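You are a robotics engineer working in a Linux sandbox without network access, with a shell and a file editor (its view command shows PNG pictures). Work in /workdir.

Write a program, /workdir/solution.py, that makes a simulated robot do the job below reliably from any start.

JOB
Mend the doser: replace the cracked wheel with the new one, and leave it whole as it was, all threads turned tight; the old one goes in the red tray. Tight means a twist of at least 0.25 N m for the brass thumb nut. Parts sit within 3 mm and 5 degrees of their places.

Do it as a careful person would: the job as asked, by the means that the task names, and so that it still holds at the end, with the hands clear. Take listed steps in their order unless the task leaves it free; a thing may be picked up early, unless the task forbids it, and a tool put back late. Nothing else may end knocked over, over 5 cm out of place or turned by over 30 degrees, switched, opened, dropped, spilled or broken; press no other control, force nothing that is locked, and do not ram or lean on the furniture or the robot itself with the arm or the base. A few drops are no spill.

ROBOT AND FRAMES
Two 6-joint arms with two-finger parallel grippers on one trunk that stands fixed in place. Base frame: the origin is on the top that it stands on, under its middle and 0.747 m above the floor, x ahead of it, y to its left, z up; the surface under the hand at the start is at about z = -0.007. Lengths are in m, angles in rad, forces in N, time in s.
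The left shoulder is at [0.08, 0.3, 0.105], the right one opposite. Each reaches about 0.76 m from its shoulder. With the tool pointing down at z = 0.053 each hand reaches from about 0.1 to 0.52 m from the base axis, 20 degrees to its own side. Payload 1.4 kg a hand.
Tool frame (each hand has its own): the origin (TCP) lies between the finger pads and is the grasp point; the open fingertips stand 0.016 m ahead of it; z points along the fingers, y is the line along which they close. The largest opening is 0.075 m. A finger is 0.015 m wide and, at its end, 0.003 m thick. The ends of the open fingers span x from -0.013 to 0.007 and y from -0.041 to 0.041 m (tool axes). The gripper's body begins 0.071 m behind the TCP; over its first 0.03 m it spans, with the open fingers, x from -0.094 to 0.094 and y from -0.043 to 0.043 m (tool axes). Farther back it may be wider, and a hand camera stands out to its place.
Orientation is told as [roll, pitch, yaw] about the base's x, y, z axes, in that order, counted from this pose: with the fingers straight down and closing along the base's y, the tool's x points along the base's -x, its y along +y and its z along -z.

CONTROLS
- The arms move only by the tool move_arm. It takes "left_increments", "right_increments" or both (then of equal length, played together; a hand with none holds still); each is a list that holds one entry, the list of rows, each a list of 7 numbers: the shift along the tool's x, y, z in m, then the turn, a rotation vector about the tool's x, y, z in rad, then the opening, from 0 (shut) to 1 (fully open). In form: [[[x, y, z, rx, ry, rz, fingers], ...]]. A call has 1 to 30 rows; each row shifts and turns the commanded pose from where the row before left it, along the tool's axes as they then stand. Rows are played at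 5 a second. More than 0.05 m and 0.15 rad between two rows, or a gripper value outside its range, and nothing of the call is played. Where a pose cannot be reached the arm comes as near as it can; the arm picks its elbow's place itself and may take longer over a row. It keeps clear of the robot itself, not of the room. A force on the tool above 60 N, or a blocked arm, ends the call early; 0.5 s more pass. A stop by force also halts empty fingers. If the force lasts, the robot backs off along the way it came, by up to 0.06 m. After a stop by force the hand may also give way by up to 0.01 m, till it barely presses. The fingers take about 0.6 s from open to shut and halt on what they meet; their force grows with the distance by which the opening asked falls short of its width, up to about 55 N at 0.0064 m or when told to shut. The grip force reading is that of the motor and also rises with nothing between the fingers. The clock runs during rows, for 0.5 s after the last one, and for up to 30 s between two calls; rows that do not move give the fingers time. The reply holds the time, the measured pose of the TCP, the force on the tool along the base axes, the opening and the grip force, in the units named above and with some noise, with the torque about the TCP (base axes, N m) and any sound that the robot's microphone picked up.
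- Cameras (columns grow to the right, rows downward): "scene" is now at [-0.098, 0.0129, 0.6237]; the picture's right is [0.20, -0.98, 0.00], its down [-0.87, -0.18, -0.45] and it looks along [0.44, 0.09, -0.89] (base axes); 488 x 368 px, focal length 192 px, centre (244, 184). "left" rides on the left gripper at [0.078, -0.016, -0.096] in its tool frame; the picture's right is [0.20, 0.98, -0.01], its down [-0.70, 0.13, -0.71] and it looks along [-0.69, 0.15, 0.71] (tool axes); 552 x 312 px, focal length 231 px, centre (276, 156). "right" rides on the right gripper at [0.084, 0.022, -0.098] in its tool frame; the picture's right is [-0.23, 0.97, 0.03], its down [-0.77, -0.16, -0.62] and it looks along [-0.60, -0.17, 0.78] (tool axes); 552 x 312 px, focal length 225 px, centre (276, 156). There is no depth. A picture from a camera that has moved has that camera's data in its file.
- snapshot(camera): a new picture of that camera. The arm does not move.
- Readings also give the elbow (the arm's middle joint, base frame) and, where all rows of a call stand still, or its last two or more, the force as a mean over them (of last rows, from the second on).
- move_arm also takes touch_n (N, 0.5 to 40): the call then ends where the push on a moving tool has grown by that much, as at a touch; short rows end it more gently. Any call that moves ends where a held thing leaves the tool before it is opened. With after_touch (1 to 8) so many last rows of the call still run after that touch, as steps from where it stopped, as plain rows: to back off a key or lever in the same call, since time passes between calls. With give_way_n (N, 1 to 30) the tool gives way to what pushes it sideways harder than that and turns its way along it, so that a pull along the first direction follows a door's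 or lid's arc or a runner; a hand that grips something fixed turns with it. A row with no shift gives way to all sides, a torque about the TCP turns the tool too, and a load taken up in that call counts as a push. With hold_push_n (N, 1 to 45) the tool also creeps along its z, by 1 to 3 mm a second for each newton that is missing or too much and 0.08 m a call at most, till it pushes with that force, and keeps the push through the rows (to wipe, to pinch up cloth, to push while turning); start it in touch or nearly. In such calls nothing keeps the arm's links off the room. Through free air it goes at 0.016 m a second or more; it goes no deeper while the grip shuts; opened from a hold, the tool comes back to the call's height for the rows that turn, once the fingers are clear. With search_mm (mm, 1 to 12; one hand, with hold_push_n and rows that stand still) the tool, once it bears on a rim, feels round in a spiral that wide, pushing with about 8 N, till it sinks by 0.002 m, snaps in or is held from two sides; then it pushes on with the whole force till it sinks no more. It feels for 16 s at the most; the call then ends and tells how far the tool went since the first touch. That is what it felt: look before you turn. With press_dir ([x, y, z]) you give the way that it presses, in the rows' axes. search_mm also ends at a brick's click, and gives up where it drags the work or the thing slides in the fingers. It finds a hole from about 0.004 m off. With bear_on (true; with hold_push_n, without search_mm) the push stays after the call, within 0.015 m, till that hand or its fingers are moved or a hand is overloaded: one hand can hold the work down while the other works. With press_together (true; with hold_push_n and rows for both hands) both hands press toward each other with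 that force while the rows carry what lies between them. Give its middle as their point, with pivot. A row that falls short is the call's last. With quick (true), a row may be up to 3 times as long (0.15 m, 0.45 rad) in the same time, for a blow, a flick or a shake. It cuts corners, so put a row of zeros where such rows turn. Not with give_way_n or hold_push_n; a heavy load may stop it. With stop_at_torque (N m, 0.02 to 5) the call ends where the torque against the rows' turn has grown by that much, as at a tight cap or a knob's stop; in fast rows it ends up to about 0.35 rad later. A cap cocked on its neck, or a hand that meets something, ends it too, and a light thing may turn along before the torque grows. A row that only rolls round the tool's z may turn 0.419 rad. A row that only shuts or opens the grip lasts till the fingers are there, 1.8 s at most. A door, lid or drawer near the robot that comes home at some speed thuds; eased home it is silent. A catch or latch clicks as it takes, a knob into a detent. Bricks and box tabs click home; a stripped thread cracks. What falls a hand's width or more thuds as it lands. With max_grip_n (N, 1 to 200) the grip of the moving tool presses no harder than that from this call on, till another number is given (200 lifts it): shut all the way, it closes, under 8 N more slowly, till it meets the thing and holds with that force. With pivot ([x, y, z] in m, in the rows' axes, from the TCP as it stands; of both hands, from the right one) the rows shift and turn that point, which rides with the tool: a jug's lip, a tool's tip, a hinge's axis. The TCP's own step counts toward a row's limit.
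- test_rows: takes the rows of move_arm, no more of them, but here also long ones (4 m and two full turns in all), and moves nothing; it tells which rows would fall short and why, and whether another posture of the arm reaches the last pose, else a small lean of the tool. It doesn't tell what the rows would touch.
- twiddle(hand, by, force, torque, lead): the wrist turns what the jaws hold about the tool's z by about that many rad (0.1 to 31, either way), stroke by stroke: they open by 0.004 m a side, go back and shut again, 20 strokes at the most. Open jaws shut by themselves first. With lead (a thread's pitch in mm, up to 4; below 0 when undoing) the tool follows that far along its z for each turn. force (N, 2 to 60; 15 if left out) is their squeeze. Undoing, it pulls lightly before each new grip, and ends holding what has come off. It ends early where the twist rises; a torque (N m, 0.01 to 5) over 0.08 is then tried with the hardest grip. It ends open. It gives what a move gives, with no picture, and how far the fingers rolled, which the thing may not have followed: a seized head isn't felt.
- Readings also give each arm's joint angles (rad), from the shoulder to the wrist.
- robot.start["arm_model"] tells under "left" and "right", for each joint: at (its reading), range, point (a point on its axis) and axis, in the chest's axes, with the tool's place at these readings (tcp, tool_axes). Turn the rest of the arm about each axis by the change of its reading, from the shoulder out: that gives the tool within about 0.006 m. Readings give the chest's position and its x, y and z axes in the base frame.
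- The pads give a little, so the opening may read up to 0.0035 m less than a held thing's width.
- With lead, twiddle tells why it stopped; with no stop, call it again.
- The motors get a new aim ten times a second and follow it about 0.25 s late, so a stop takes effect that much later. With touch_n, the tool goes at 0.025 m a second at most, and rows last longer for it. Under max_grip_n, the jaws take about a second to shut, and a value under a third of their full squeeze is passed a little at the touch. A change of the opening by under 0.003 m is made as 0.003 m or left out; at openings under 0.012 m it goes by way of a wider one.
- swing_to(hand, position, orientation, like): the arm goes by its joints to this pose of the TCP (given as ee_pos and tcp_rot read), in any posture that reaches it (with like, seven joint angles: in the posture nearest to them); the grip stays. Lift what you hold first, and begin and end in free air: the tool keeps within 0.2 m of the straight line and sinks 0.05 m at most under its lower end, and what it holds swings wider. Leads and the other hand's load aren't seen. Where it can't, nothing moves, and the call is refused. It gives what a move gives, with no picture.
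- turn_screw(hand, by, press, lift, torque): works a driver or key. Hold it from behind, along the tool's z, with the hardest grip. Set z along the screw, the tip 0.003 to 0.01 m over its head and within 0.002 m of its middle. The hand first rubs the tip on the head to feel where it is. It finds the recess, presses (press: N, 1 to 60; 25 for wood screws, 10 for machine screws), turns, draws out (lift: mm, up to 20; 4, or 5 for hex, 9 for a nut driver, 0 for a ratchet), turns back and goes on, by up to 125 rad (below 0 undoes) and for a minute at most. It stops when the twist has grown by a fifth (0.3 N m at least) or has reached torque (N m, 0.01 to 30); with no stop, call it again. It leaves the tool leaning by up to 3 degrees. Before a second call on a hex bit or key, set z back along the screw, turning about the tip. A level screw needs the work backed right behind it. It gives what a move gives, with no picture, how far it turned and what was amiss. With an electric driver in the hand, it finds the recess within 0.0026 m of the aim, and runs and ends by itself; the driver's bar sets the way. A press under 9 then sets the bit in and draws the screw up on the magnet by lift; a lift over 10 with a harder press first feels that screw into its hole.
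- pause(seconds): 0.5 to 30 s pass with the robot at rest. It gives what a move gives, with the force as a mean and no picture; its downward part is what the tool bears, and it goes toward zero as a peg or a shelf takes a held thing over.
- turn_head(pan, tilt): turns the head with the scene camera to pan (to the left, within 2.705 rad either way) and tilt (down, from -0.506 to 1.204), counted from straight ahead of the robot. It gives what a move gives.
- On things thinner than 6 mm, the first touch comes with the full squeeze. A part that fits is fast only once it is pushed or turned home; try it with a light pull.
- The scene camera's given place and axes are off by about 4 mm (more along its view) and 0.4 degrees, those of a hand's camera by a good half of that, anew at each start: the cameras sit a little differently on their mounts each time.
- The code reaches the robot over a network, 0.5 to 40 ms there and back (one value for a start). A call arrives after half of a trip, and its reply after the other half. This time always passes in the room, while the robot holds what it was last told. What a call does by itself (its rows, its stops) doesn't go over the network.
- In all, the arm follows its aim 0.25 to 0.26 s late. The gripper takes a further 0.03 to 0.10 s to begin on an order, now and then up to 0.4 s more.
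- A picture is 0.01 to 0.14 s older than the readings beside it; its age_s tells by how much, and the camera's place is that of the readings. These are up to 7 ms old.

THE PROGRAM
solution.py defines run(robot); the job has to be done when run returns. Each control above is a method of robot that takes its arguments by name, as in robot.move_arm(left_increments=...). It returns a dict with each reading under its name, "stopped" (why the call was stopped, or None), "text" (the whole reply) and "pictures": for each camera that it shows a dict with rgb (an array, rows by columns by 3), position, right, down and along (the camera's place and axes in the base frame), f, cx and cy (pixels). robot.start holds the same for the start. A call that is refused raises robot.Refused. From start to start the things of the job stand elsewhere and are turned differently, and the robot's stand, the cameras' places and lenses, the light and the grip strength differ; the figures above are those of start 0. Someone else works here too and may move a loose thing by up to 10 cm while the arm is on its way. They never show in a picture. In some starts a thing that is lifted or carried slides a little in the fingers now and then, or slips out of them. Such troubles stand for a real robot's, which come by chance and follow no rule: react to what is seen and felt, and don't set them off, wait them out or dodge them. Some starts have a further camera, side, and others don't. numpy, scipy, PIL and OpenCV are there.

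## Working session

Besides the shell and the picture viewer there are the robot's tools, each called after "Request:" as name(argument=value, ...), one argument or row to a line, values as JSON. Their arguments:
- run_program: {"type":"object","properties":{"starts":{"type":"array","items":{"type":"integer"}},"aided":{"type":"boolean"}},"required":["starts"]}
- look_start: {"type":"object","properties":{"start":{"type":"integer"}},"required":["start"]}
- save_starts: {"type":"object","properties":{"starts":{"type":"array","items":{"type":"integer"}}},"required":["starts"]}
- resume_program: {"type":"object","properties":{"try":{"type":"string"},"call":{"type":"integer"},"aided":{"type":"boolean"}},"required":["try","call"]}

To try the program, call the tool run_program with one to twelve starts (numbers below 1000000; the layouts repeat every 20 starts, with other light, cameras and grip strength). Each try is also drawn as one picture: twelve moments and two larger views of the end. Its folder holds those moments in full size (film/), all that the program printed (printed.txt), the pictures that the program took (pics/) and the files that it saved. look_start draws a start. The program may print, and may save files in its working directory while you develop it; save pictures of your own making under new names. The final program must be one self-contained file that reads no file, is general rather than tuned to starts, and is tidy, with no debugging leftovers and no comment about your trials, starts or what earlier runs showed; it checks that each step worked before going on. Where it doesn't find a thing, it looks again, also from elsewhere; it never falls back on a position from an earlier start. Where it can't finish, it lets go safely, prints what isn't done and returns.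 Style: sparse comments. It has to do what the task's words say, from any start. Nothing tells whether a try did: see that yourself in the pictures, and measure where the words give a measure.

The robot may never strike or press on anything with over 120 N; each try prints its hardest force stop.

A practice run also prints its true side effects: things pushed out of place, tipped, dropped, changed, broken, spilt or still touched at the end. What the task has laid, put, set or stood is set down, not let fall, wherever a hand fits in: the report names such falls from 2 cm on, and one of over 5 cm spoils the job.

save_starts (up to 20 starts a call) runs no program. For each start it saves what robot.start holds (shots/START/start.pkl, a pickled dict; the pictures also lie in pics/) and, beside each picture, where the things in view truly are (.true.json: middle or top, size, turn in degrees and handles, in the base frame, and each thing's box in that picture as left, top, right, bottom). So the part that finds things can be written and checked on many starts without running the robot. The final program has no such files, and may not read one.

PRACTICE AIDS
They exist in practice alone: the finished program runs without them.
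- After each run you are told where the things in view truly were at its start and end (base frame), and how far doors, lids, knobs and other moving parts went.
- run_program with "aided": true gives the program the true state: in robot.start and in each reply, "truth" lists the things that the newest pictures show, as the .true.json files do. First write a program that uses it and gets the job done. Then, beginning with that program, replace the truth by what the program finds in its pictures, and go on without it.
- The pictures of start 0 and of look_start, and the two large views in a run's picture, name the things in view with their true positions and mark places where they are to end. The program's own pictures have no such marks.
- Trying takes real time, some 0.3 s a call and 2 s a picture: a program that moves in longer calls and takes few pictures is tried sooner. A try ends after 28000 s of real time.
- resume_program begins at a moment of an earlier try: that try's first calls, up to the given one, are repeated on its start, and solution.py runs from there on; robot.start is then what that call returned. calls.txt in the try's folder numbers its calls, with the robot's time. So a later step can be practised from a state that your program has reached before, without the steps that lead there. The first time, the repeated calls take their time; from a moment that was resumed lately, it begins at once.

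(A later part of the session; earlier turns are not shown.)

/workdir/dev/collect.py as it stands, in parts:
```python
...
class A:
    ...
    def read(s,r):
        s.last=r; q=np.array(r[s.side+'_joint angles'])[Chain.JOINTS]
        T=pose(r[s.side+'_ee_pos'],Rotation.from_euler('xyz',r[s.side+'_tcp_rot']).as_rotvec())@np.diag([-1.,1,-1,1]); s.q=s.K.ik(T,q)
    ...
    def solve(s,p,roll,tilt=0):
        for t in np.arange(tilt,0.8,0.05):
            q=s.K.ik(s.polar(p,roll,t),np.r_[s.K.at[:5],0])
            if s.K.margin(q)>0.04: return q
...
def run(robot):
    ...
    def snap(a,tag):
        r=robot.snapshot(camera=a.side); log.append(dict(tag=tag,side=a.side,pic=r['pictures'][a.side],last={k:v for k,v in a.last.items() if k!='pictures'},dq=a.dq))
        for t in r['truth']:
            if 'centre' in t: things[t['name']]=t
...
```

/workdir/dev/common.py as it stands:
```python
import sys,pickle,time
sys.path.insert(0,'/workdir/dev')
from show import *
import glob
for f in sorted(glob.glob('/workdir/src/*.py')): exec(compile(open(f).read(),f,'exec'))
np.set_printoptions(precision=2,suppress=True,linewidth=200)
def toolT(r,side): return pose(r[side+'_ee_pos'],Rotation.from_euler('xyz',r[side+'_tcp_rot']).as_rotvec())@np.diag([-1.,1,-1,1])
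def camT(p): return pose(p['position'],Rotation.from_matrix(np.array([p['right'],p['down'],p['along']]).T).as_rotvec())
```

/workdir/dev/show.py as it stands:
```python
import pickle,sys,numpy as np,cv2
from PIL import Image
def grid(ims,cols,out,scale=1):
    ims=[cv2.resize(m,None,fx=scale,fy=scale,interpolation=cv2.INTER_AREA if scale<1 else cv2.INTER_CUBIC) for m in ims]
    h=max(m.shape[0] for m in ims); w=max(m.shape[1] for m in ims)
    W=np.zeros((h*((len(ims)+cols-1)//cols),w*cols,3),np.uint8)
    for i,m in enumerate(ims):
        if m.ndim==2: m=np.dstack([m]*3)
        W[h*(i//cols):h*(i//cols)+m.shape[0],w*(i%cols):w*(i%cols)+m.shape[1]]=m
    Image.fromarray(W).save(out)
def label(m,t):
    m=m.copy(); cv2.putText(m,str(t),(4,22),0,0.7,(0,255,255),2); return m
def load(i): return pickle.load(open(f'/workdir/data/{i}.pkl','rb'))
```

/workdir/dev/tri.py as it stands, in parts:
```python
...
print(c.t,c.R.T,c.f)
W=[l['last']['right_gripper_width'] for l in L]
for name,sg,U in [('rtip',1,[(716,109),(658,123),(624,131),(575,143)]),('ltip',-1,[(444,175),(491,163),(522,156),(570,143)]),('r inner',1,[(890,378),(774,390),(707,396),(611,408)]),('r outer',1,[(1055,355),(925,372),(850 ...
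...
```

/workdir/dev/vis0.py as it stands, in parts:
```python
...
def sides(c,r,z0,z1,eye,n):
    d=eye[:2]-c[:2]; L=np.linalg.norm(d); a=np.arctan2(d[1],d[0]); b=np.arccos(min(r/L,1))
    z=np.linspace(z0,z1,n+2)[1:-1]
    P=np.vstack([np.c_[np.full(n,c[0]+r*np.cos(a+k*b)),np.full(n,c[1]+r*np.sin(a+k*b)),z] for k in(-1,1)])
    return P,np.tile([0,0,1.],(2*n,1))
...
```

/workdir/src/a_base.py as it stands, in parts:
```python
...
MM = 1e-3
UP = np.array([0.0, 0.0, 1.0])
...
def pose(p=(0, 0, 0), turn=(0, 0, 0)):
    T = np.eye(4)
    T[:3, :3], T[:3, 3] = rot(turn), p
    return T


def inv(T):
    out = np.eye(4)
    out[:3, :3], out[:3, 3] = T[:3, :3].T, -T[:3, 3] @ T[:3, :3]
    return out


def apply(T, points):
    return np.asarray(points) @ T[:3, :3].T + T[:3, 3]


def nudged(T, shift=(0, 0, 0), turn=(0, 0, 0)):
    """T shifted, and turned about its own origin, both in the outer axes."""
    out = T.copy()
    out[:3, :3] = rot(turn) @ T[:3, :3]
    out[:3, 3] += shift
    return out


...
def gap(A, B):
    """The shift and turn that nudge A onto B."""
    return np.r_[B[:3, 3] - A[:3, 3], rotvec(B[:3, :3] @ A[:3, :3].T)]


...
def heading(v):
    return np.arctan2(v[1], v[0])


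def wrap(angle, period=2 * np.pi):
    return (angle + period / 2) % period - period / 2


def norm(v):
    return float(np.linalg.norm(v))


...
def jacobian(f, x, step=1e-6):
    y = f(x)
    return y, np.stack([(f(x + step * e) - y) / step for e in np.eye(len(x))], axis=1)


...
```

View /workdir/pics/a.png

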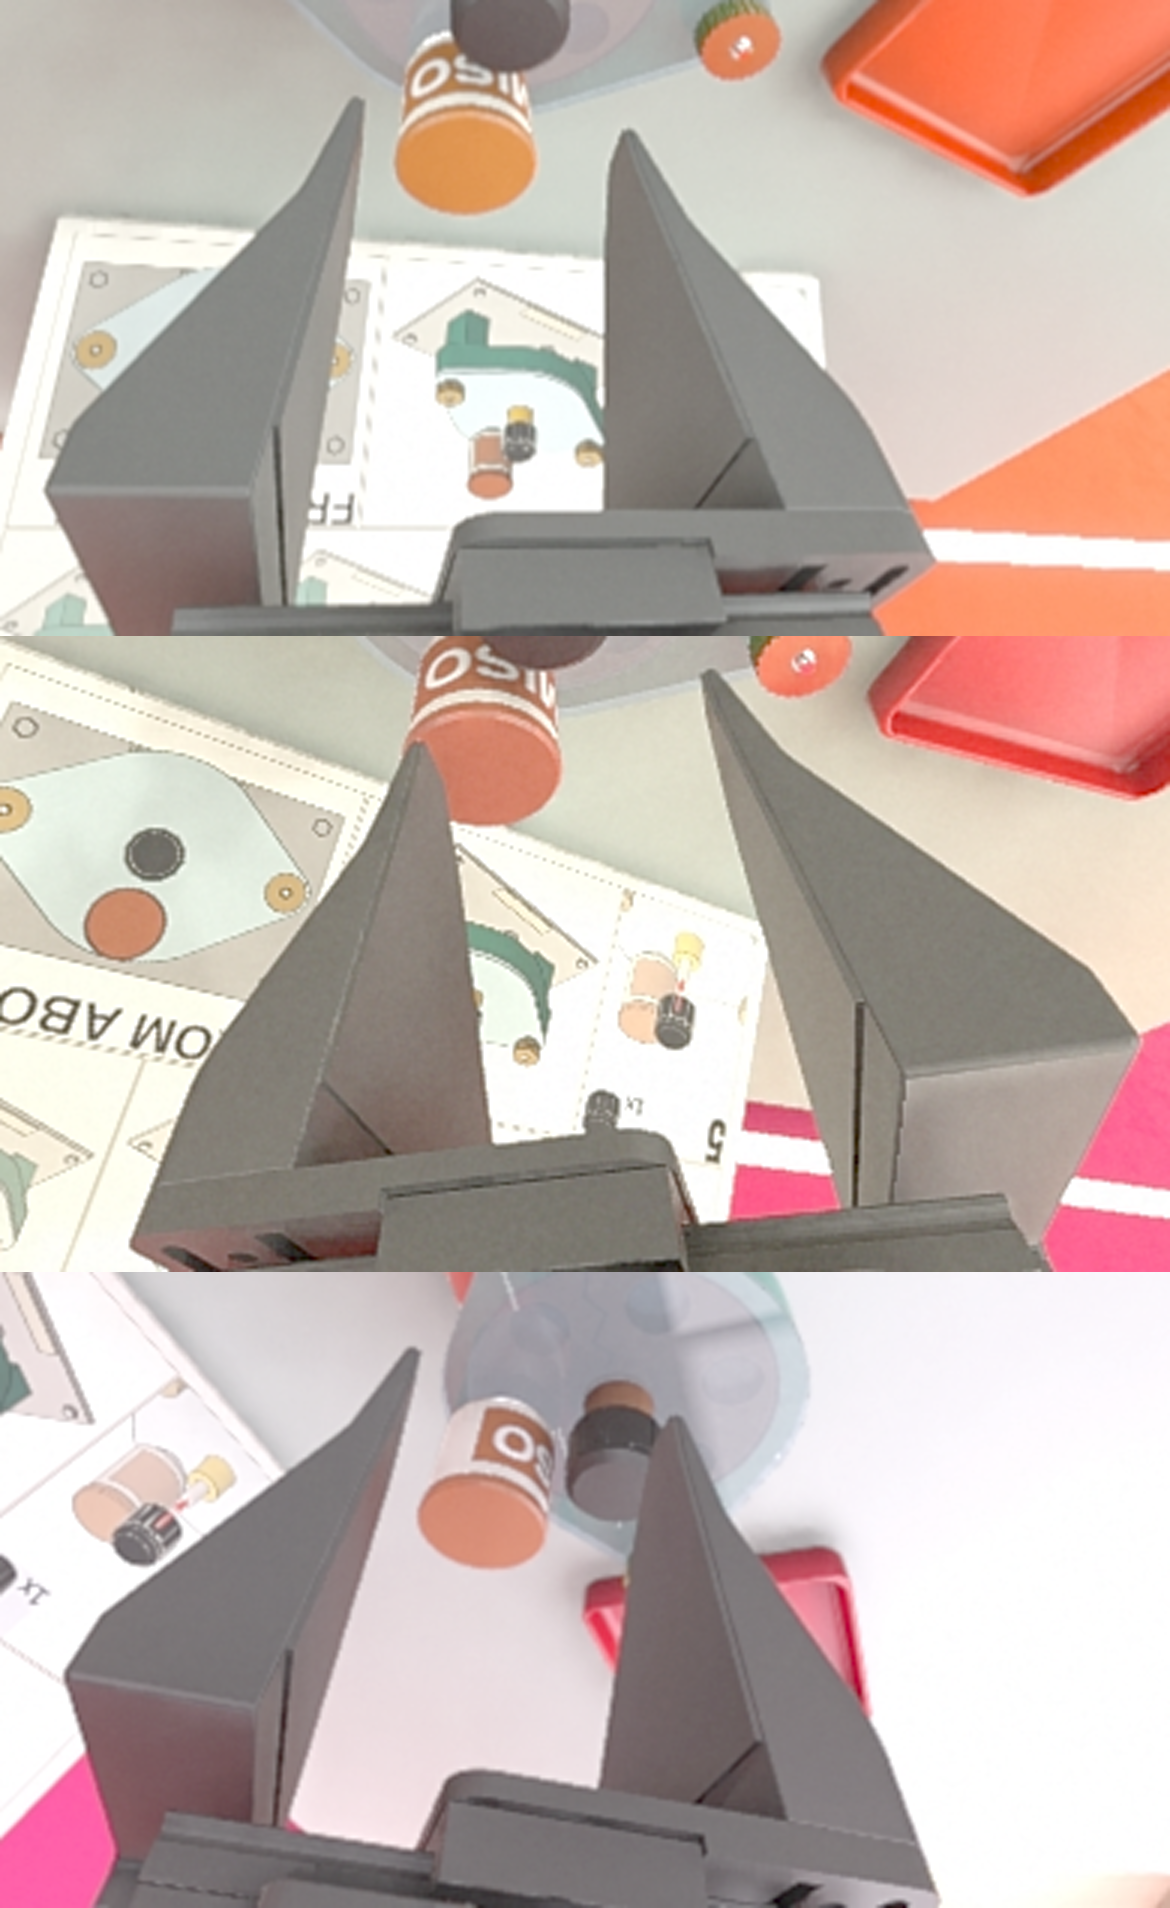

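```bash
cd /workdir && cat > src/b_vision.py <<'E'


# ---------------------------------------------------------------- shapes and pictures

def circle(x, y, z, radius, count):
    a = (np.arange(count) + 0.5) * 2 * np.pi / count
    cos, sin = np.cos(a), np.sin(a)
    return np.c_[x + radius * cos, y + radius * sin, 0 * a + z, -sin, cos, 0 * a]


def polyline(corners, counts):
    corners, marks = np.array(corners, float), []
    for a, b, count in zip(corners, corners[1:], counts):
        along = (np.arange(count)[:, None] + 0.5) / count
        marks.append(np.c_[a + along * (b - a), np.tile((b - a) / norm(b - a), (count, 1))])
    return np.vstack(marks)


class Shape:
    """What a picture shows of a rigid thing, in mm.

    marks are points on sharp edges with their tangents. drums and blocks are upright
    cylinders (x, y, radius, bottom, top) that hide things; drums also show their sides.
    """

    def __init__(self, marks=(), drums=(), blocks=()):
        self.marks = np.vstack([np.zeros((0, 6)), *marks])
        self.drums = np.array(drums, float).reshape(-1, 5)
        self.blocks = np.array(blocks, float).reshape(-1, 5)
        self.solids = np.vstack([self.drums, self.blocks])

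    def __add__(self, other):
        return Shape([self.marks, other.marks], [*self.drums, *other.drums], [*self.blocks, *other.blocks])

    def __mul__(self, scale):
        return Shape([self.marks * np.repeat([scale, 1], 3)], self.drums * scale, self.blocks * scale)

    def at(self, x, y, z):
        shift = [x, y, 0, z, z]
        return Shape([self.marks + [x, y, z, 0, 0, 0]], self.drums + shift, self.blocks + shift)

    def outline(self, eye):
        marks = [self.marks]
        for x, y, radius, bottom, top in self.drums:
            toward = eye[:2] - [x, y]
            for turn in np.array([-1, 1]) * np.arccos(min(radius / norm(toward), 1)):
                u, v = [x, y] + radius * direction(heading(toward) + turn)[:2]
                marks.append(polyline([(u, v, bottom), (u, v, top)], [5]))
        marks = np.vstack(marks)
        return marks[:, :3], marks[:, 3:]

    def hides(self, points, eye):
        rays, skin = eye - points, 0.2 * MM
        x, y, radius, bottom, top = self.solids.T[:, :, None]
        rise = np.maximum(rays[:, 2], 1e-6)
        enter = np.clip((bottom + skin - points[:, 2]) / rise, 0, 1)
        leave = np.clip((top - skin - points[:, 2]) / rise, 0, 1)
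        dx, dy = points[:, 0] - x, points[:, 1] - y
        nearest = -(dx * rays[:, 0] + dy * rays[:, 1]) / (rays[:, 0] ** 2 + rays[:, 1] ** 2 + 1e-12)
        t = np.clip(nearest, enter, leave)
        inside = np.hypot(dx + t * rays[:, 0], dy + t * rays[:, 1]) < radius - skin
        return (inside & (leave > enter)).any(axis=0)


class View:
    """One picture with the pose T of its camera."""
    BINS = 12

    def __init__(self, picture, T):
        self.rgb, self.T = np.asarray(picture["rgb"], np.uint8), T
        self.f, self.centre = picture["f"], np.array([picture["cx"], picture["cy"]]) - 0.5
        self.image = cv2.GaussianBlur(self.rgb.astype(np.float32), (0, 0), 0.7)
        self.height, self.width = self.rgb.shape[:2]
        self.free = np.ones((self.height, self.width), bool)
        self.grain = float(np.median(np.linalg.norm(np.diff(self.image[::4], axis=1), axis=2)))
        self.maps = None

    def project(self, points):
        local = apply(inv(self.T), points)
        return local[..., :2] / np.maximum(local[..., 2:], 1e-4) * self.f + self.centre

    def on_level(self, uv, z):
        uv = np.asarray(uv, float)
        rays = np.concatenate([(uv - self.centre) / self.f, np.ones_like(uv[..., :1])], -1) @ self.T[:3, :3].T
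        return self.T[:3, 3] + rays * (z - self.T[2, 3]) / np.minimum(rays[..., 2:], -1e-3)

    def pixels(self, uv):
        return (np.clip(uv[..., 1] + 0.5, 0, self.height - 1).astype(int),
                np.clip(uv[..., 0] + 0.5, 0, self.width - 1).astype(int))

    def shows(self, points):
        return self.free[self.pixels(self.project(points))]

    def blank_out(self, hulls):
        """Marks the border and these convex bodies as not to be looked at."""
        mask = np.zeros((self.height, self.width), np.uint8)
        for corners in hulls:
            uv = np.clip(self.project(corners), -5000, 5000).round().astype(np.int32)
            cv2.fillConvexPoly(mask, cv2.convexHull(uv), 1)
        mask[[0, -1]] = mask[:, [0, -1]] = 1
        self.free = cv2.dilate(mask, np.ones((7, 7), np.uint8)) == 0

    def normals(self, points, tangents):
        uv = self.project(points)
        along = self.project(points + 1e-4 * tangents) - uv
        along /= np.linalg.norm(along, axis=-1, keepdims=True) + 1e-12
        return uv, along[..., ::-1] * [1, -1]

    def edges_near(self, uv, normals, reach):
        """How far along its normal each point's best edge lies, and how much it counts."""
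        steps = np.arange(-reach - 1, reach + 1.01, 0.5)
        profile = 0
        for aside in (-1, 0, 1):
            middle = uv + aside * normals[:, ::-1] * [1, -1]
            line = (middle[:, None] + normals[:, None] * steps[:, None]).astype(np.float32)
            profile = profile + cv2.remap(self.image, line, None, cv2.INTER_CUBIC, borderMode=cv2.BORDER_REPLICATE)
        slope = np.linalg.norm(profile[:, 2:] - profile[:, :-2], axis=2) / 3
        before, here, after, steps = slope[:, :-2], slope[:, 1:-1], slope[:, 2:], steps[2:-2]
        floor = 1.2 + 1.5 * self.grain
        peaks = (here >= after) & (here > before) & (here > floor)
        worth = peaks * np.sqrt(np.minimum(here, 40)) * np.exp(-0.5 * (steps / reach) ** 2)
        best = np.arange(len(uv)), worth.argmax(axis=1)
        bend = np.minimum(before[best] - 2 * here[best] + after[best], -1e-6)
        offsets = steps[best[1]] + np.clip(0.25 * (before[best] - after[best]) / bend, -0.5, 0.5)
        return offsets, peaks[best] * np.clip(here[best] / floor / 2 - 0.4, 0, 1)

    def edginess(self, uv, normals):
        """How well the picture's edges, widened a little, agree with these."""
        if self.maps is None:
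            dy, dx = np.gradient(self.image, axis=(0, 1))
            xx, yy, xy = (dx * dx).sum(2), (dy * dy).sum(2), (dx * dy).sum(2)
            angle = np.arctan2(2 * xy, xx - yy) / 2
            strength = np.sqrt(xx + yy)
            ridge = (strength / (cv2.dilate(strength, np.ones((3, 3))) + 1e-6)) ** 2
            strength = np.clip((strength - 1.5 * self.grain - 1) / 8, 0, 1) * ridge * self.free
            maps = []
            for k in range(self.BINS):
                m = (strength * np.cos(angle - k * np.pi / self.BINS) ** 12).astype(np.float32)
                m = cv2.GaussianBlur(cv2.dilate(m, np.ones((3, 3))), (0, 0), 1.0)
                maps.append((m - cv2.blur(m, (25, 25)) - 0.1) * self.free)
            self.maps = np.array(maps, np.float32)
        bins = np.round(np.arctan2(normals[..., 1], normals[..., 0]) / np.pi * self.BINS).astype(int)
        return self.maps[(bins % self.BINS, *self.pixels(uv))]

    def visible(self, shape, T, others=()):
        eye = apply(inv(T), self.T[:3, 3])
        points, tangents = shape.outline(eye)
        seen = ~shape.hides(points, eye)
        points, tangents = apply(T, points), tangents @ T[:3, :3].T
        for other, where in others:
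            seen &= ~other.hides(apply(inv(where), points), apply(inv(where), self.T[:3, 3]))
        seen &= self.shows(points)
        return points[seen], tangents[seen]

    def rates(self, points, normals, origin):
        """Pixels along the normals for a unit nudge of a body about its origin."""
        local = apply(inv(self.T), points)
        depth = local[:, 2:]
        push = np.c_[normals, -(normals * local[:, :2] / depth).sum(axis=1)] * self.f / depth @ self.T[:3, :3].T
        return np.c_[push, np.cross(points - origin, push)]
E
python3 - <<'E'
import re
p='/workdir/src/a_base.py'; s=open(p).read()
s=s.replace('''def wrap(''','''def direction(angle):
    return np.array([np.cos(angle), np.sin(angle), 0.0])


def wrap(''')
open(p,'w').write(s)
E
cd dev && cat > fitfinger.py <<'E'
from common import *
def marks(g,w):
    y0,z0,y1,z1,y2,z2,x3,z3,x4,xa,xb,xc=g
    m=np.vstack([polyline([(xa,y0,z0),(xb,y1,z1),(xc,y2,z2),(xc,y2,-61)],[10,14,4]),polyline([(xa,0.6,z0),(xa,y0-.6,z0)],[2]),polyline([(xa,0,z0),(x3,0,z3),(x4,0,-45)],[3,16])])
    m=m+[0,w/2,0,0,0,0]
    inner=np.r_[np.zeros(30),np.ones(19)]
    return np.vstack([m,m*[1,-1,1,1,-1,1]]),np.r_[inner,-inner]
g=np.array([2.2,16,5.5,-10,21,-52,-2,16,-65,7,7,7.]); g0=g.copy()
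cams=[]
for i in range(20):
    d=load(i)
    for s in('left','right'):
        E=[dict(pic=d['start']['pictures'][s],last=d['start'])]+[e for e in d['log'] if e['side']==s][::2]
        cams.append([(View(e['pic'],inv(toolT(e['last'],s))@camT(e['pic'])),e['last'][s+'_gripper_width']*1000) for e in E])
        for v,w in cams[-1]: v.T0=v.T; v.blank_out([])
X=np.zeros((40,6))
gr=np.stack(np.meshgrid(*[np.arange(-9,9.1,1.0)]*3),-1).reshape(-1,3)*MM
for c,x in zip(cams,X):
    sc=0
    for v,w in c[:3]:
        m,inner=marks(g,w); uv,n=v.normals(m[:,:3]*MM,m[:,3:]); sc=sc+v.edginess(v.project(m[None,:,:3]*MM-gr[:,None]),n).mean(1); v.maps=None
    x[:3]=gr[sc.argmax()]
for it,reach in enumerate([8,8,6,6,4,4,3,3,2,2,2,2]):
    H=np.diag(np.r_[np.full(len(g),1/9.),np.tile(1/np.array([.0025]*3+[.004]*3)**2,40)]); b=-H@np.r_[g-g0,X.ravel()]; R=[]
    for k,(c,x) in enumerate(zip(cams,X)):
        for v,w in c:
            v.T=nudged(v.T0,x[:3],x[3:]); m,inner=marks(g,w); P=m[:,:3]*MM; uv,n=v.normals(P,m[:,3:]); off,wt=v.edges_near(uv,n,reach)
            wt=wt*((inner==0)|(inner*(P[:,1]-v.T[1,3])>0.002))*v.shows(P)*((inner==0)|(w>25))
            wt=wt/(1+(off/(reach/5))**2)/0.7**2
            J=np.c_[jacobian(lambda g:(v.project(marks(g,w)[0][:,:3]*MM)*n).sum(1),g,1e-3)[1],-v.rates(P,n,v.T[:3,3])]
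            ix=np.r_[np.arange(len(g)),len(g)+6*k+np.arange(6)]
            H[np.ix_(ix,ix)]+=J.T@(J*wt[:,None]); b[ix]+=J.T@(wt*off); R+=list(off[wt>0])
    dx=np.linalg.solve(H,b); g=g+dx[:len(g)]; X+=dx[len(g):].reshape(-1,6); print(it,g,np.median(np.abs(R)))
print(np.c_[X[:,:3]*1000,np.degrees(X[:,3:])]); print(X.mean(0)*1000,X.std(0)*1000)
ims=[]
for k in (0,3,12,23,30,39):
    v,w=cams[k][4]; im=cv2.resize(v.rgb,None,fx=2,fy=2)
    for u in v.project(marks(g,w)[0][:,:3]*MM): cv2.circle(im,tuple(((u+.5)*2).astype(int)),1,(0,255,255),-1)
    ims.append(im[150:,150:1000])
grid(ims,2,'../pics/a.png'); pickle.dump(X,open('mount.pkl','wb'))
E
time python3 fitfinger.py
```

```text
0 [  2.21  16.52   6.9  -10.41  23.02 -49.84  -4.48  14.95 -50.88   7.45   7.46   7.33] 1.325211189687252
1 [  2.57  15.32   7.36 -12.32  23.78 -50.15  -5.56  14.92 -47.52   6.98   7.58   6.71] 0.49327548150904477
2 [  2.7   15.27   7.34 -12.68  24.07 -50.43  -5.87  14.89 -47.1    6.81   7.69   6.46] 0.38759995996952057
3 [  2.73  15.32   7.31 -12.84  24.29 -50.67  -6.05  14.83 -46.92   6.73   7.79   6.28] 0.3919875770807266
4 [  2.74  15.39   7.31 -12.77  24.39 -50.7   -6.09  14.82 -47.06   6.74   7.8    6.17] 0.40034860372543335
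5 [  2.74  15.41   7.3  -12.77  24.47 -50.76  -6.13  14.8  -47.13   6.72   7.8    6.09] 0.39592818915843964
6 [  2.74  15.44   7.31 -12.69  24.5  -50.71  -6.11  14.81 -47.31   6.74   7.78   6.03] 0.3941434435546398
7 [  2.75  15.45   7.31 -12.65  24.52 -50.7   -6.1   14.8  -47.42   6.74   7.75   6.  ] 0.3855213075876236
8 [  2.75  15.47   7.33 -12.54  24.48 -50.57  -6.05  14.84 -47.63   6.78   7.71   6.02] 0.3671153336763382
9 [  2.75  15.46   7.35 -12.47  24.43 -50.48  -6.02  14.85 -47.77   6.78   7.65   6.05] 0.3574456125497818
10 [  2.75  15.45   7.37 -12.43  24.37 -50.39  -5.99  14.84 -47.87   6.79   7.6    6.09] 0.3475151062011719
11 [  2.75  15.43   7.38 -12.39  24.3  -50.3   -5.96  14.85 -47.95   6.8    7.56   6.14] 0.3403419256210327
[[ 1.33 -1.49  0.24 -0.17  0.23 -0.02]
 [-2.35  0.37  0.86 -0.04 -0.29 -0.13]
 [ 0.79 -0.39  2.19 -0.17  0.02 -0.36]
 [ 2.4   1.33  0.68  0.03 -0.01  0.29]
 [-1.74 -1.36  2.35 -0.17  0.18 -0.23]
 [-1.   -0.95 -0.65 -0.01 -0.05 -0.37]
 [ 1.28  0.6  -2.19  0.05 -0.09  0.02]
 [ 0.32  1.62  2.37 -0.15  0.11  0.08]
 [-1.97  2.47  1.61 -0.15  0.14 -0.33]
 [ 3.49  3.08 -1.44 -0.08 -0.25  0.08]
 [ 0.61 -1.77  0.27 -0.2   0.12 -0.76]
 [-2.97 -0.46 -0.03  0.04 -0.09  0.03]
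 [ 1.06  2.14 -1.8  -0.1  -0.02  0.22]
 [-3.14  1.97  0.3   0.15 -0.23  0.54]
 [ 2.1   2.05 -0.77 -0.16  0.02 -0.18]
 [ 0.82 -0.24  0.52 -0.21 -0.04 -0.03]
 [-0.93  1.71  3.66  0.01  0.14 -0.08]
 [-1.    1.44 -1.48  0.14 -0.12  0.09]
 [-0.76  3.48  0.08 -0.13 -0.18  0.09]
 [-2.23  2.11 -1.12 -0.19 -0.11  0.04]
 [-4.2   2.38  4.12  0.1   0.18  0.12]
 [-0.91  0.15  1.28 -0.14  0.11 -0.17]
 [ 1.24  1.93  1.8   0.1  -0.09 -0.16]
 [-2.22 -2.46  1.52  0.12 -0.14 -0.22]
 [-0.92 -0.37  2.   -0.08  0.05 -0.23]
 [ 2.16  2.81 -6.01  0.21 -0.05  0.04]
 [-1.23 -1.6   4.66  0.27 -0.07 -0.48]
 [ 2.6  -1.68 -0.76 -0.03 -0.03  0.03]
 [ 1.23  0.27  1.45 -0.19  0.18 -0.03]
 [-2.51  0.79  1.06  0.02 -0.13  0.04]
 [ 1.64 -0.38 -0.04 -0.12  0.06 -0.11]
 [ 0.6   1.28 -1.13 -0.09 -0.    0.1 ]
 [-0.81  1.28 -0.12  0.03 -0.08 -0.11]
 [-4.2   0.1  -0.34  0.14 -0.   -0.15]
 [ 2.7   2.15 -2.23 -0.06 -0.04 -0.32]
 [ 3.8   0.39 -4.16  0.15 -0.17  0.13]
 [-2.52  2.25  1.77 -0.16  0.05 -0.11]
 [-1.16  2.51 -0.94  0.1  -0.14 -0.19]
 [-1.13 -0.26  1.83 -0.03 -0.19 -0.2 ]
 [ 1.    0.49 -1.43  0.15 -0.06 -0.02]]
[-0.22  0.74  0.25 -0.44 -0.48 -1.33] [2.04 1.51 2.05 2.28 2.2  3.85]
real	0m26.763s
user	0m25.741s
sys	0m1.224s
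```

View /workdir/pics/a.png

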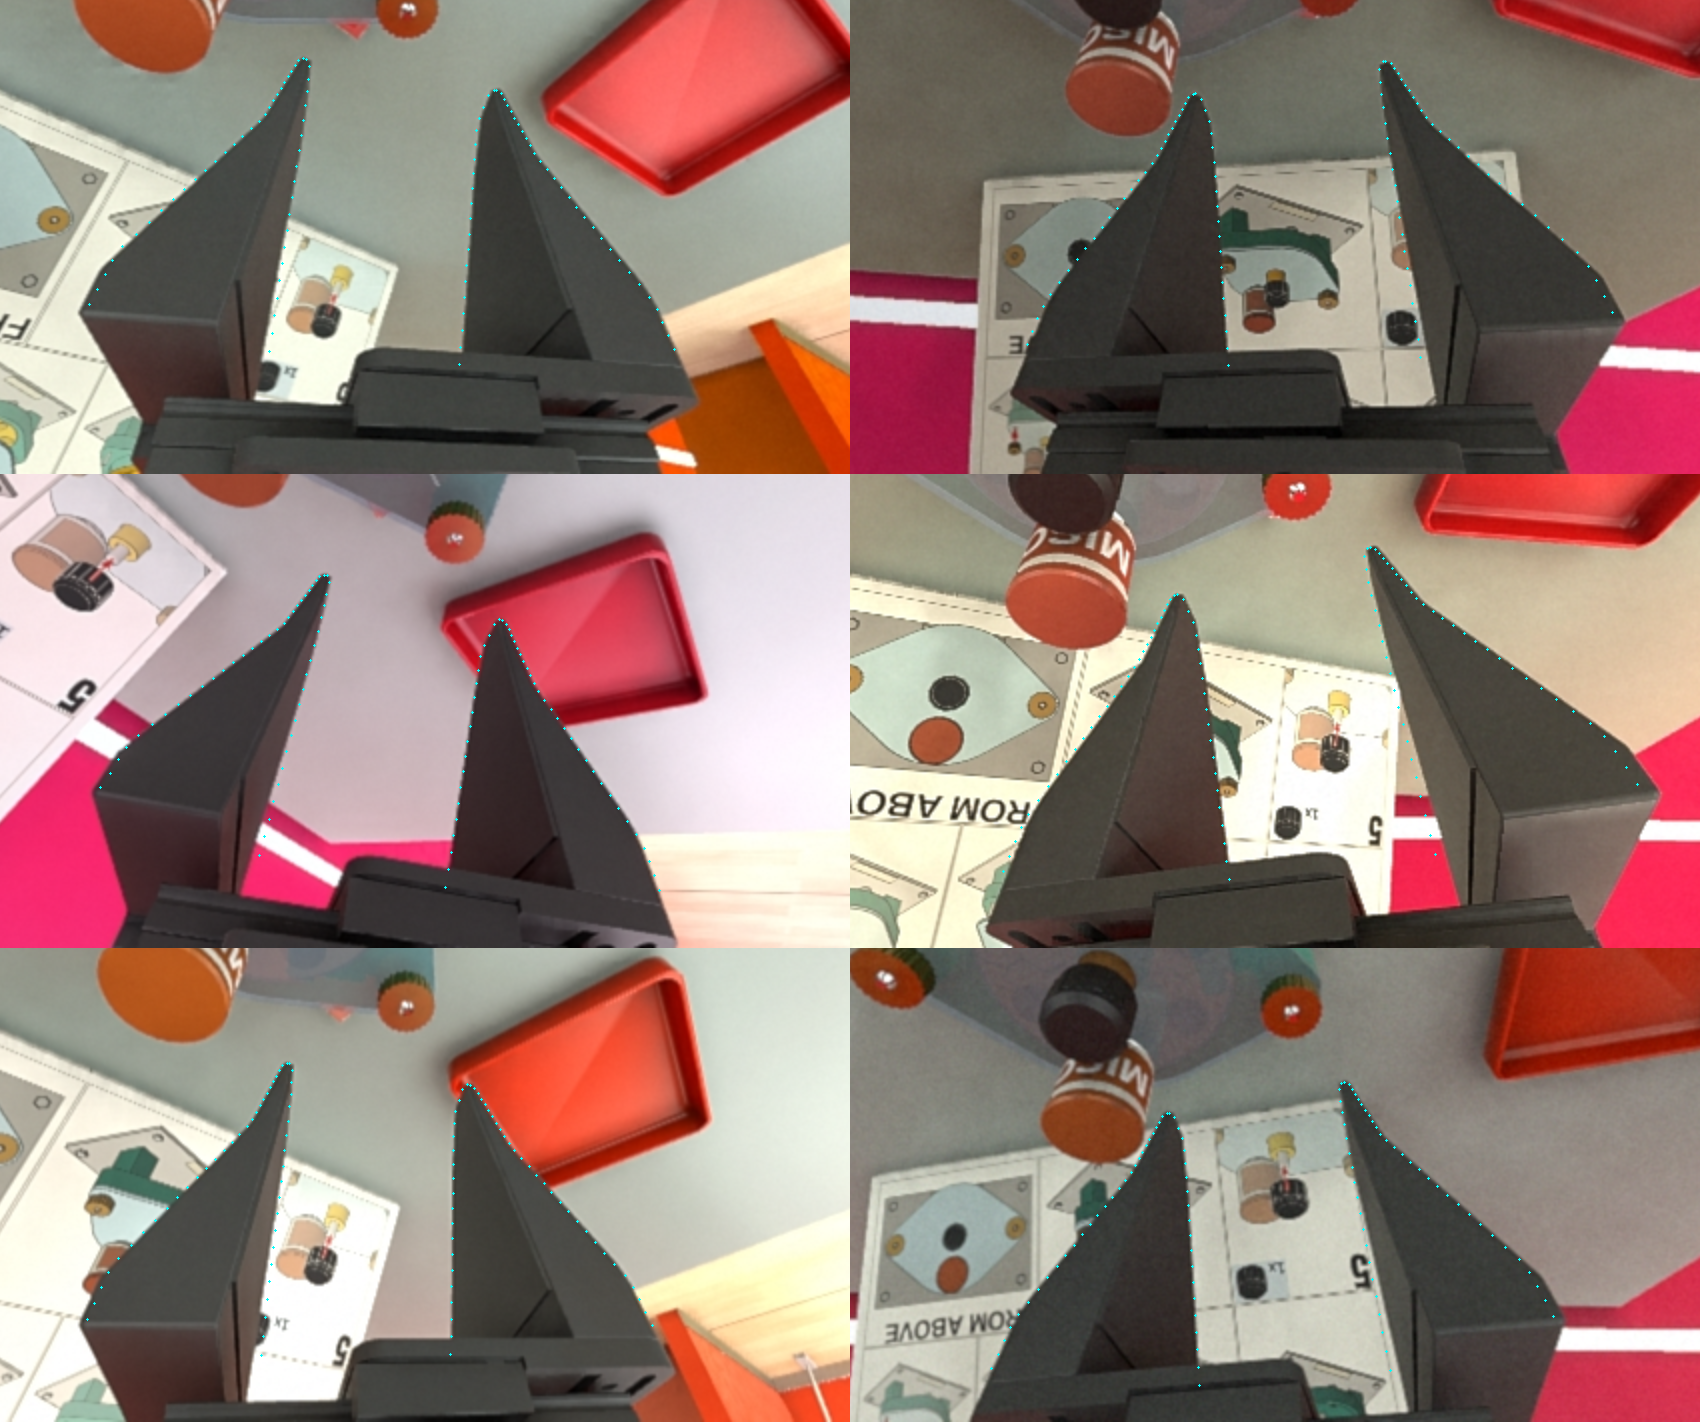

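```bash
cd /workdir/dev && python3 - <<'E'
s=open('fitfinger.py').read()
a=s.index('def marks'); b=s.index('cams=[]')
s=s[:a]+'''def one(g,w):
    A,B,C,D,E,F=g[:18].reshape(6,3)
    m=np.vstack([polyline([A,B,C,(C[0],g[18],-61)],[10,14,4]),polyline([D*.75+A*.25,D*.25+A*.75],[2]),polyline([D,E,F],[3,16])])
    return m+[0,w/2,0,0,0,0]
def marks(g,w):
    inner=np.r_[np.zeros(30),np.ones(19)]
    return np.vstack([one(g[:19]+g[19:]*ASYM,w),one(g[:19]-g[19:]*ASYM,w)*[1,-1,1,1,-1,1]]),np.r_[inner,-inner]
ASYM=float(sys.argv[1])
g=np.r_[7,2.7,15.5, 7,7.3,-12.4, 7,24,-50, 7,0,15.5, -5,0,15.5, -55,3,-42,24,np.zeros(19)]; g0=g.copy()
'''+s[b:]
s=s.replace("print(it,g,","print(it,g if it==11 else '',").replace("print(np.c_[X[:,:3]*1000,np.degrees(X[:,3:])]); ","").replace("inner*(P[:,1]-v.T[1,3])>0.002","w/2000-inner*v.T[1,3]>0.002")
open('fitfinger.py','w').write(s)
E
python3 fitfinger.py 1 | tail -5; python3 fitfinger.py 0 | tail -5
```

```text
9  0.3014967143535614
10  0.291019931435585
11 [  6.93   2.72  15.95   7.5    7.53 -12.27   6.67  24.72 -51.89   5.69   0.34  16.81  -6.74  -0.31  12.55 -55.07   2.56 -41.96  24.65  -0.15  -0.7    0.12  -0.13  -0.74   0.22  -0.51  -1.07   1.83
   0.16  -0.78  -0.22   0.16  -0.73   0.36  -0.24  -0.75   0.17  -1.24] 0.28467316925525665
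[ 0.05  0.1   0.05 -0.26 -0.14 -0.19] [2.02 1.5  2.02 2.17 2.87 3.55]
9  0.3151335120201111
10  0.31128504127264023
11 [  6.85   2.73  16.06   7.63   7.48 -12.41   6.56  24.54 -51.36   5.65   0.35  16.85  -6.7   -0.31  12.7  -54.97   2.52 -42.05  25.4    0.     0.     0.     0.     0.     0.     0.     0.     0.
   0.     0.     0.     0.     0.     0.     0.     0.     0.     0.  ] 0.30522601306438446
[ 0.05  0.72  0.04 -0.65 -0.24 -1.38] [2.03 1.51 2.06 2.39 2.16 3.52]
```

```bash
cd /workdir && cat >> src/b_vision.py <<'E'


class Sighting:
    """A shape's pose T fitted to the edges of one picture.

    The columns of spread are nudges of guess, each as large as its expected error.
    """
    NOISE = 1.0

    def __init__(self, view, shape, guess, spread, others=(), x=None, reaches=(4, 3, 3, 2, 2, 2)):
        self.view, self.T, self.count, self.support, self.score = view, guess, 0, 0.0, -np.inf
        x = np.zeros(spread.shape[1]) if x is None else x
        for reach in reaches:
            self.T = nudged(guess, *np.split(spread @ x, 2))
            points, tangents = view.visible(shape, self.T, others)
            if len(points) < 8:
                return
            uv, normals = view.normals(points, tangents)
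            offsets, found = view.edges_near(uv, normals, reach)
            rates = view.rates(points, normals, self.T[:3, 3])
            J, step, misses = rates @ spread, 0 * x, offsets
            for width in (reach / 2, reach / 3, reach / 4):
                weights = found / (1 + (misses / width) ** 2) / self.NOISE ** 2
                step = np.linalg.solve(J.T * weights @ J + np.eye(len(x)), J.T * weights @ offsets - x)
                misses = offsets - J @ step
            x = x + step
        self.T = nudged(guess, *np.split(spread @ x, 2))
        self.information = rates.T * weights @ rates
        self.count, self.surprise = len(points), norm(x)
        self.support = float(np.mean(found * np.exp(-(misses / 0.8) ** 2)))
        self.score = (self.support - 0.25) * self.count - 0.5 * self.surprise ** 2


def locate(view, shape, guess, spread, others=(), tries=4):
    """Searches the likely poses around guess and returns the best Sighting."""
    points, tangents = view.visible(shape, guess, others, whole=True)
    if view.shows(points).sum() < 8:
        return Sighting(view, shape, guess, spread, others)
    skip = 1 + len(points) // 140
    points, tangents = points[::skip], tangents[::skip]
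    normals = view.normals(points, tangents)[1]
    J = (view.rates(points, normals, guess[:3, 3]) @ spread)[view.shows(points)]
    sizes, axes = np.linalg.svd(J / np.sqrt(max(len(J), 1)), full_matrices=False)[1:]
    pitch = 1.6
    while np.prod(2 * np.floor(3 * sizes / pitch - 0.5).clip(0) + 1) > 30000:
        pitch *= 1.1
    ranges = [np.arange(-n, n + 1) for n in np.floor(3 * sizes / pitch - 0.5).clip(0)]
    cells = np.stack(np.meshgrid(*ranges), -1).reshape(-1, len(sizes))
    xs = cells * pitch / np.maximum(sizes, 1e-6) @ axes
    likely = (xs ** 2).sum(axis=1) < 12
    cells, xs = cells[likely], xs[likely]
    scores = []
    for nudges in np.array_split(xs @ spread.T, 1 + len(xs) // 1000):
        turns = Rotation.from_rotvec(nudges[:, 3:]).as_matrix().transpose(0, 2, 1)
        moved = (points - guess[:3, 3]) @ turns + (guess[:3, 3] + nudges[:, :3])[:, None]
        scores.append(view.edginess(view.project(moved), normals).sum(axis=1))
    scores = np.concatenate(scores) * skip - 0.5 * (xs ** 2).sum(axis=1)
    sightings = [Sighting(view, shape, guess, spread, others)]
    for _ in range(tries):
        best = scores.argmax()
        if scores[best] > -np.inf and cells[best].any():
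            sightings.append(Sighting(view, shape, guess, spread, others, xs[best]))
        scores[np.abs(cells - cells[best]).max(axis=1) <= 1] = -np.inf
    return max(sightings, key=lambda s: s.score)
E
python3 - <<'E'
p='/workdir/src/b_vision.py'; s=open(p).read()
s=s.replace("def visible(self, shape, T, others=()):","def visible(self, shape, T, others=(), whole=False):").replace("        seen &= self.shows(points)\n","        seen &= whole | self.shows(points)\n")
open(p,'w').write(s)
E
cat > src/c_shapes.py <<'E'


FINGER_BACK = [(6.9, 2.7, 16.1), (7.6, 7.5, -12.4), (6.6, 24.5, -51.4), (6.6, 25.4, -61)]
FINGER_FACE = [(5.7, 0.3, 16.8), (-6.7, -0.3, 12.7), (-55, 2.5, -42)]
FINGER_ROOT = [(7, 0, -64), (7, 26, -64), (-76, 0, -66), (-76, 26, -66)]
PALM = [(x, y, z) for x in (-94, 9) for y in (-48, 48) for z in (-62, -104)]
TIP = 16 * MM


def finger_shape(width, eye):
    """The fingers' outline in the tool's axes."""
    marks = []
    for side in (-1, 1):
        lines = [polyline(FINGER_BACK, [10, 14, 4]), polyline([(6, 0.9, 16.6), (6.6, 2.1, 16.3)], [3])]
        if width / 2 - side * eye[1] > 3 * MM:
            lines.append(polyline(FINGER_FACE, [3, 16]))
        marks.append((np.vstack(lines) + [0, width / 2 / MM, 0, 0, 0, 0]) * [1, side, 1, 1, side, 1])
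    return Shape(marks) * MM


def hand_hulls(width):
    """The gripper as convex bodies in the tool's axes."""
    knee = [FINGER_BACK[1], (7.6, 0, -12.4), (-29, 0, -12.4), (-29, 7.5, -12.4)]
    pieces = [FINGER_BACK[:1] + FINGER_FACE[:2] + knee, knee + FINGER_BACK[2:] + FINGER_ROOT]
    fingers = [(np.array(p) * MM + [0, width / 2, 0]) * [1, side, 1] for p in pieces for side in (-1, 1)]
    return fingers + [np.array(PALM) * MM]
E
cd dev && cat >> common.py <<'E'
def mkview(pic,tool,mount,w):
    v=View(pic,tool@mount); v.blank_out([apply(tool,h) for h in hand_hulls(w)]); v.tool=tool; return v
def draw(v,items,S=2,im=None):
    if im is None:
        im=cv2.resize(v.rgb,None,fx=S,fy=S,interpolation=cv2.INTER_CUBIC)
        cn=cv2.findContours(cv2.resize(v.free.astype(np.uint8),None,fx=S,fy=S),cv2.RETR_LIST,cv2.CHAIN_APPROX_NONE)[0]; cv2.drawContours(im,cn,-1,(90,90,255),1)
    for P,col in items:
        for u in v.project(P):
            x,y=((u+0.5)*S).round().astype(int)
            if 1<=x<im.shape[1]-1 and 1<=y<im.shape[0]-1: im[y-1:y+1,x-1:x+1]=col
    return im
def about(point,origin,shift,turn):
    B=np.diag([shift]*3+[turn]*3); B[:3,3:]=np.cross(np.eye(3),origin-point).T*turn; return B
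def mounts(i,d):
    X=pickle.load(open('/workdir/dev/mount.pkl','rb'))
    return {s:nudged(inv(toolT(d['start'],s))@camT(d['start']['pictures'][s]),X[2*i+k,:3],X[2*i+k,3:]) for k,s in enumerate(('left','right'))}
def truthdoser(t):
    c=t['doser cover']; s=(c['size'][0]+c['size'][1]+c['size'][2]+t['new wheel']['size'][0]+t['new wheel']['size'][1])/(0.174+0.1176+0.052+0.0987+0.1)
    z=np.mean([t['new wheel']['foot_top_z'][0],t['red tray']['foot_top_z'][0],c['foot_top_z'][0]-0.0657*s,c['foot_top_z'][1]-0.1176*s])
    return pose([*np.mean([t[k]['centre'][:2] for k in('cracked wheel','black doser knob')],0),z],UP*np.radians(c['yaw']+90)),s
E
cat > t1.py <<'E'
from common import *
# rectified views of the doser at a few levels
i=7; d=load(i); M=mounts(i,d); D,s=truthdoser(d['things']); print(s)
def diamond(z,R,r,Y,n=(16,10,10)):
    a=np.arcsin((R-r)/Y); out=[]
    for c,rad,lo,hi,k in [(0,R,-a,a,n[0]),(Y,r,a,np.pi-a,n[1])]:
        t=lo+(hi-lo)*(np.arange(k)+.5)/k; out.append(np.c_[rad*np.cos(t),c+rad*np.sin(t),0*t+z,-np.sin(t),np.cos(t),0*t])
    l=polyline([(R*np.cos(a),R*np.sin(a),z),(r*np.cos(a),Y+r*np.sin(a),z)],[n[2]])
    m=np.vstack(out+[l,l*[-1,1,1,-1,1,1]]); return np.vstack([m,m*[-1,-1,1,-1,-1,1]])
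S=Shape([diamond(65.7,58.5,13,74),circle(0,0,65,51,50),circle(39.4,0,117.6,18.5,40),circle(0,74,85.2,12,24),circle(0,-74,85.2,12,24),circle(0,0,109,12,24)],[(39.4,0,18.5,70,117.6),(0,0,15,86,105)],[(0,74,12,75,85.2),(0,-74,12,75,85.2)])*(s*MM)
ims=[];rect=[]
for e in [e for e in d['log'] if e['tag']=='doser']:
    T=toolT(e['last'],e['side']); v=mkview(e['pic'],T,M[e['side']],e['last'][e['side']+'_gripper_width'])
    t=time.time(); g=locate(v,S,D,about(T[:3,3],D[:3,3],0.005,0.03)); print(g.support,g.count,gap(D,g.T)*1000,time.time()-t)
    ims.append(draw(v,[(v.visible(S,D)[0],(255,0,255)),(v.visible(S,g.T)[0],(0,255,255))],1.2))
    gr=np.stack(np.meshgrid(np.arange(-120,120,.5),np.arange(-120,120,.5),[3]),-1)[:,:,0]
    rect.append(cv2.remap(v.rgb,v.project(apply(g.T,gr*s*MM)).astype(np.float32),None,cv2.INTER_CUBIC))
    rect[-1][::40]//=2; rect[-1][:,::40]//=2
grid(ims,3,'../pics/a.png'); grid(rect,4,'../pics/b.png')
E
python3 t1.py
```

```text
1.0455467453439056
0.678686168554951 161 [  1.92  -6.83   2.88 -24.33  -9.42  15.12] 0.186262845993042
0.6392448966185664 190 [ -2.95  -9.38   0.92 -28.23   0.36  10.85] 0.17329096794128418
0.6118156086242128 131 [  3.59  -5.43   1.4  -17.09 -14.14  26.59] 0.18441009521484375
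0.5935600395528878 190 [ -1.83  -6.46   1.57 -19.41  -0.47  21.26] 0.18220949172973633
0.702851679432659 223 [ -0.05  -6.4    1.86 -22.92  -9.45  21.4 ] 0.17165303230285645
0.664052557985368 205 [  0.79  -4.29   1.51 -20.64  -7.28  22.48] 0.16953325271606445
0.6194839636127791 142 [ -3.23  -4.81   1.79 -15.27  -4.18  21.2 ] 0.1675112247467041
0.6823695653153939 172 [  0.87  -4.39   2.25 -21.52  -7.99  24.75] 0.1680774688720703
```

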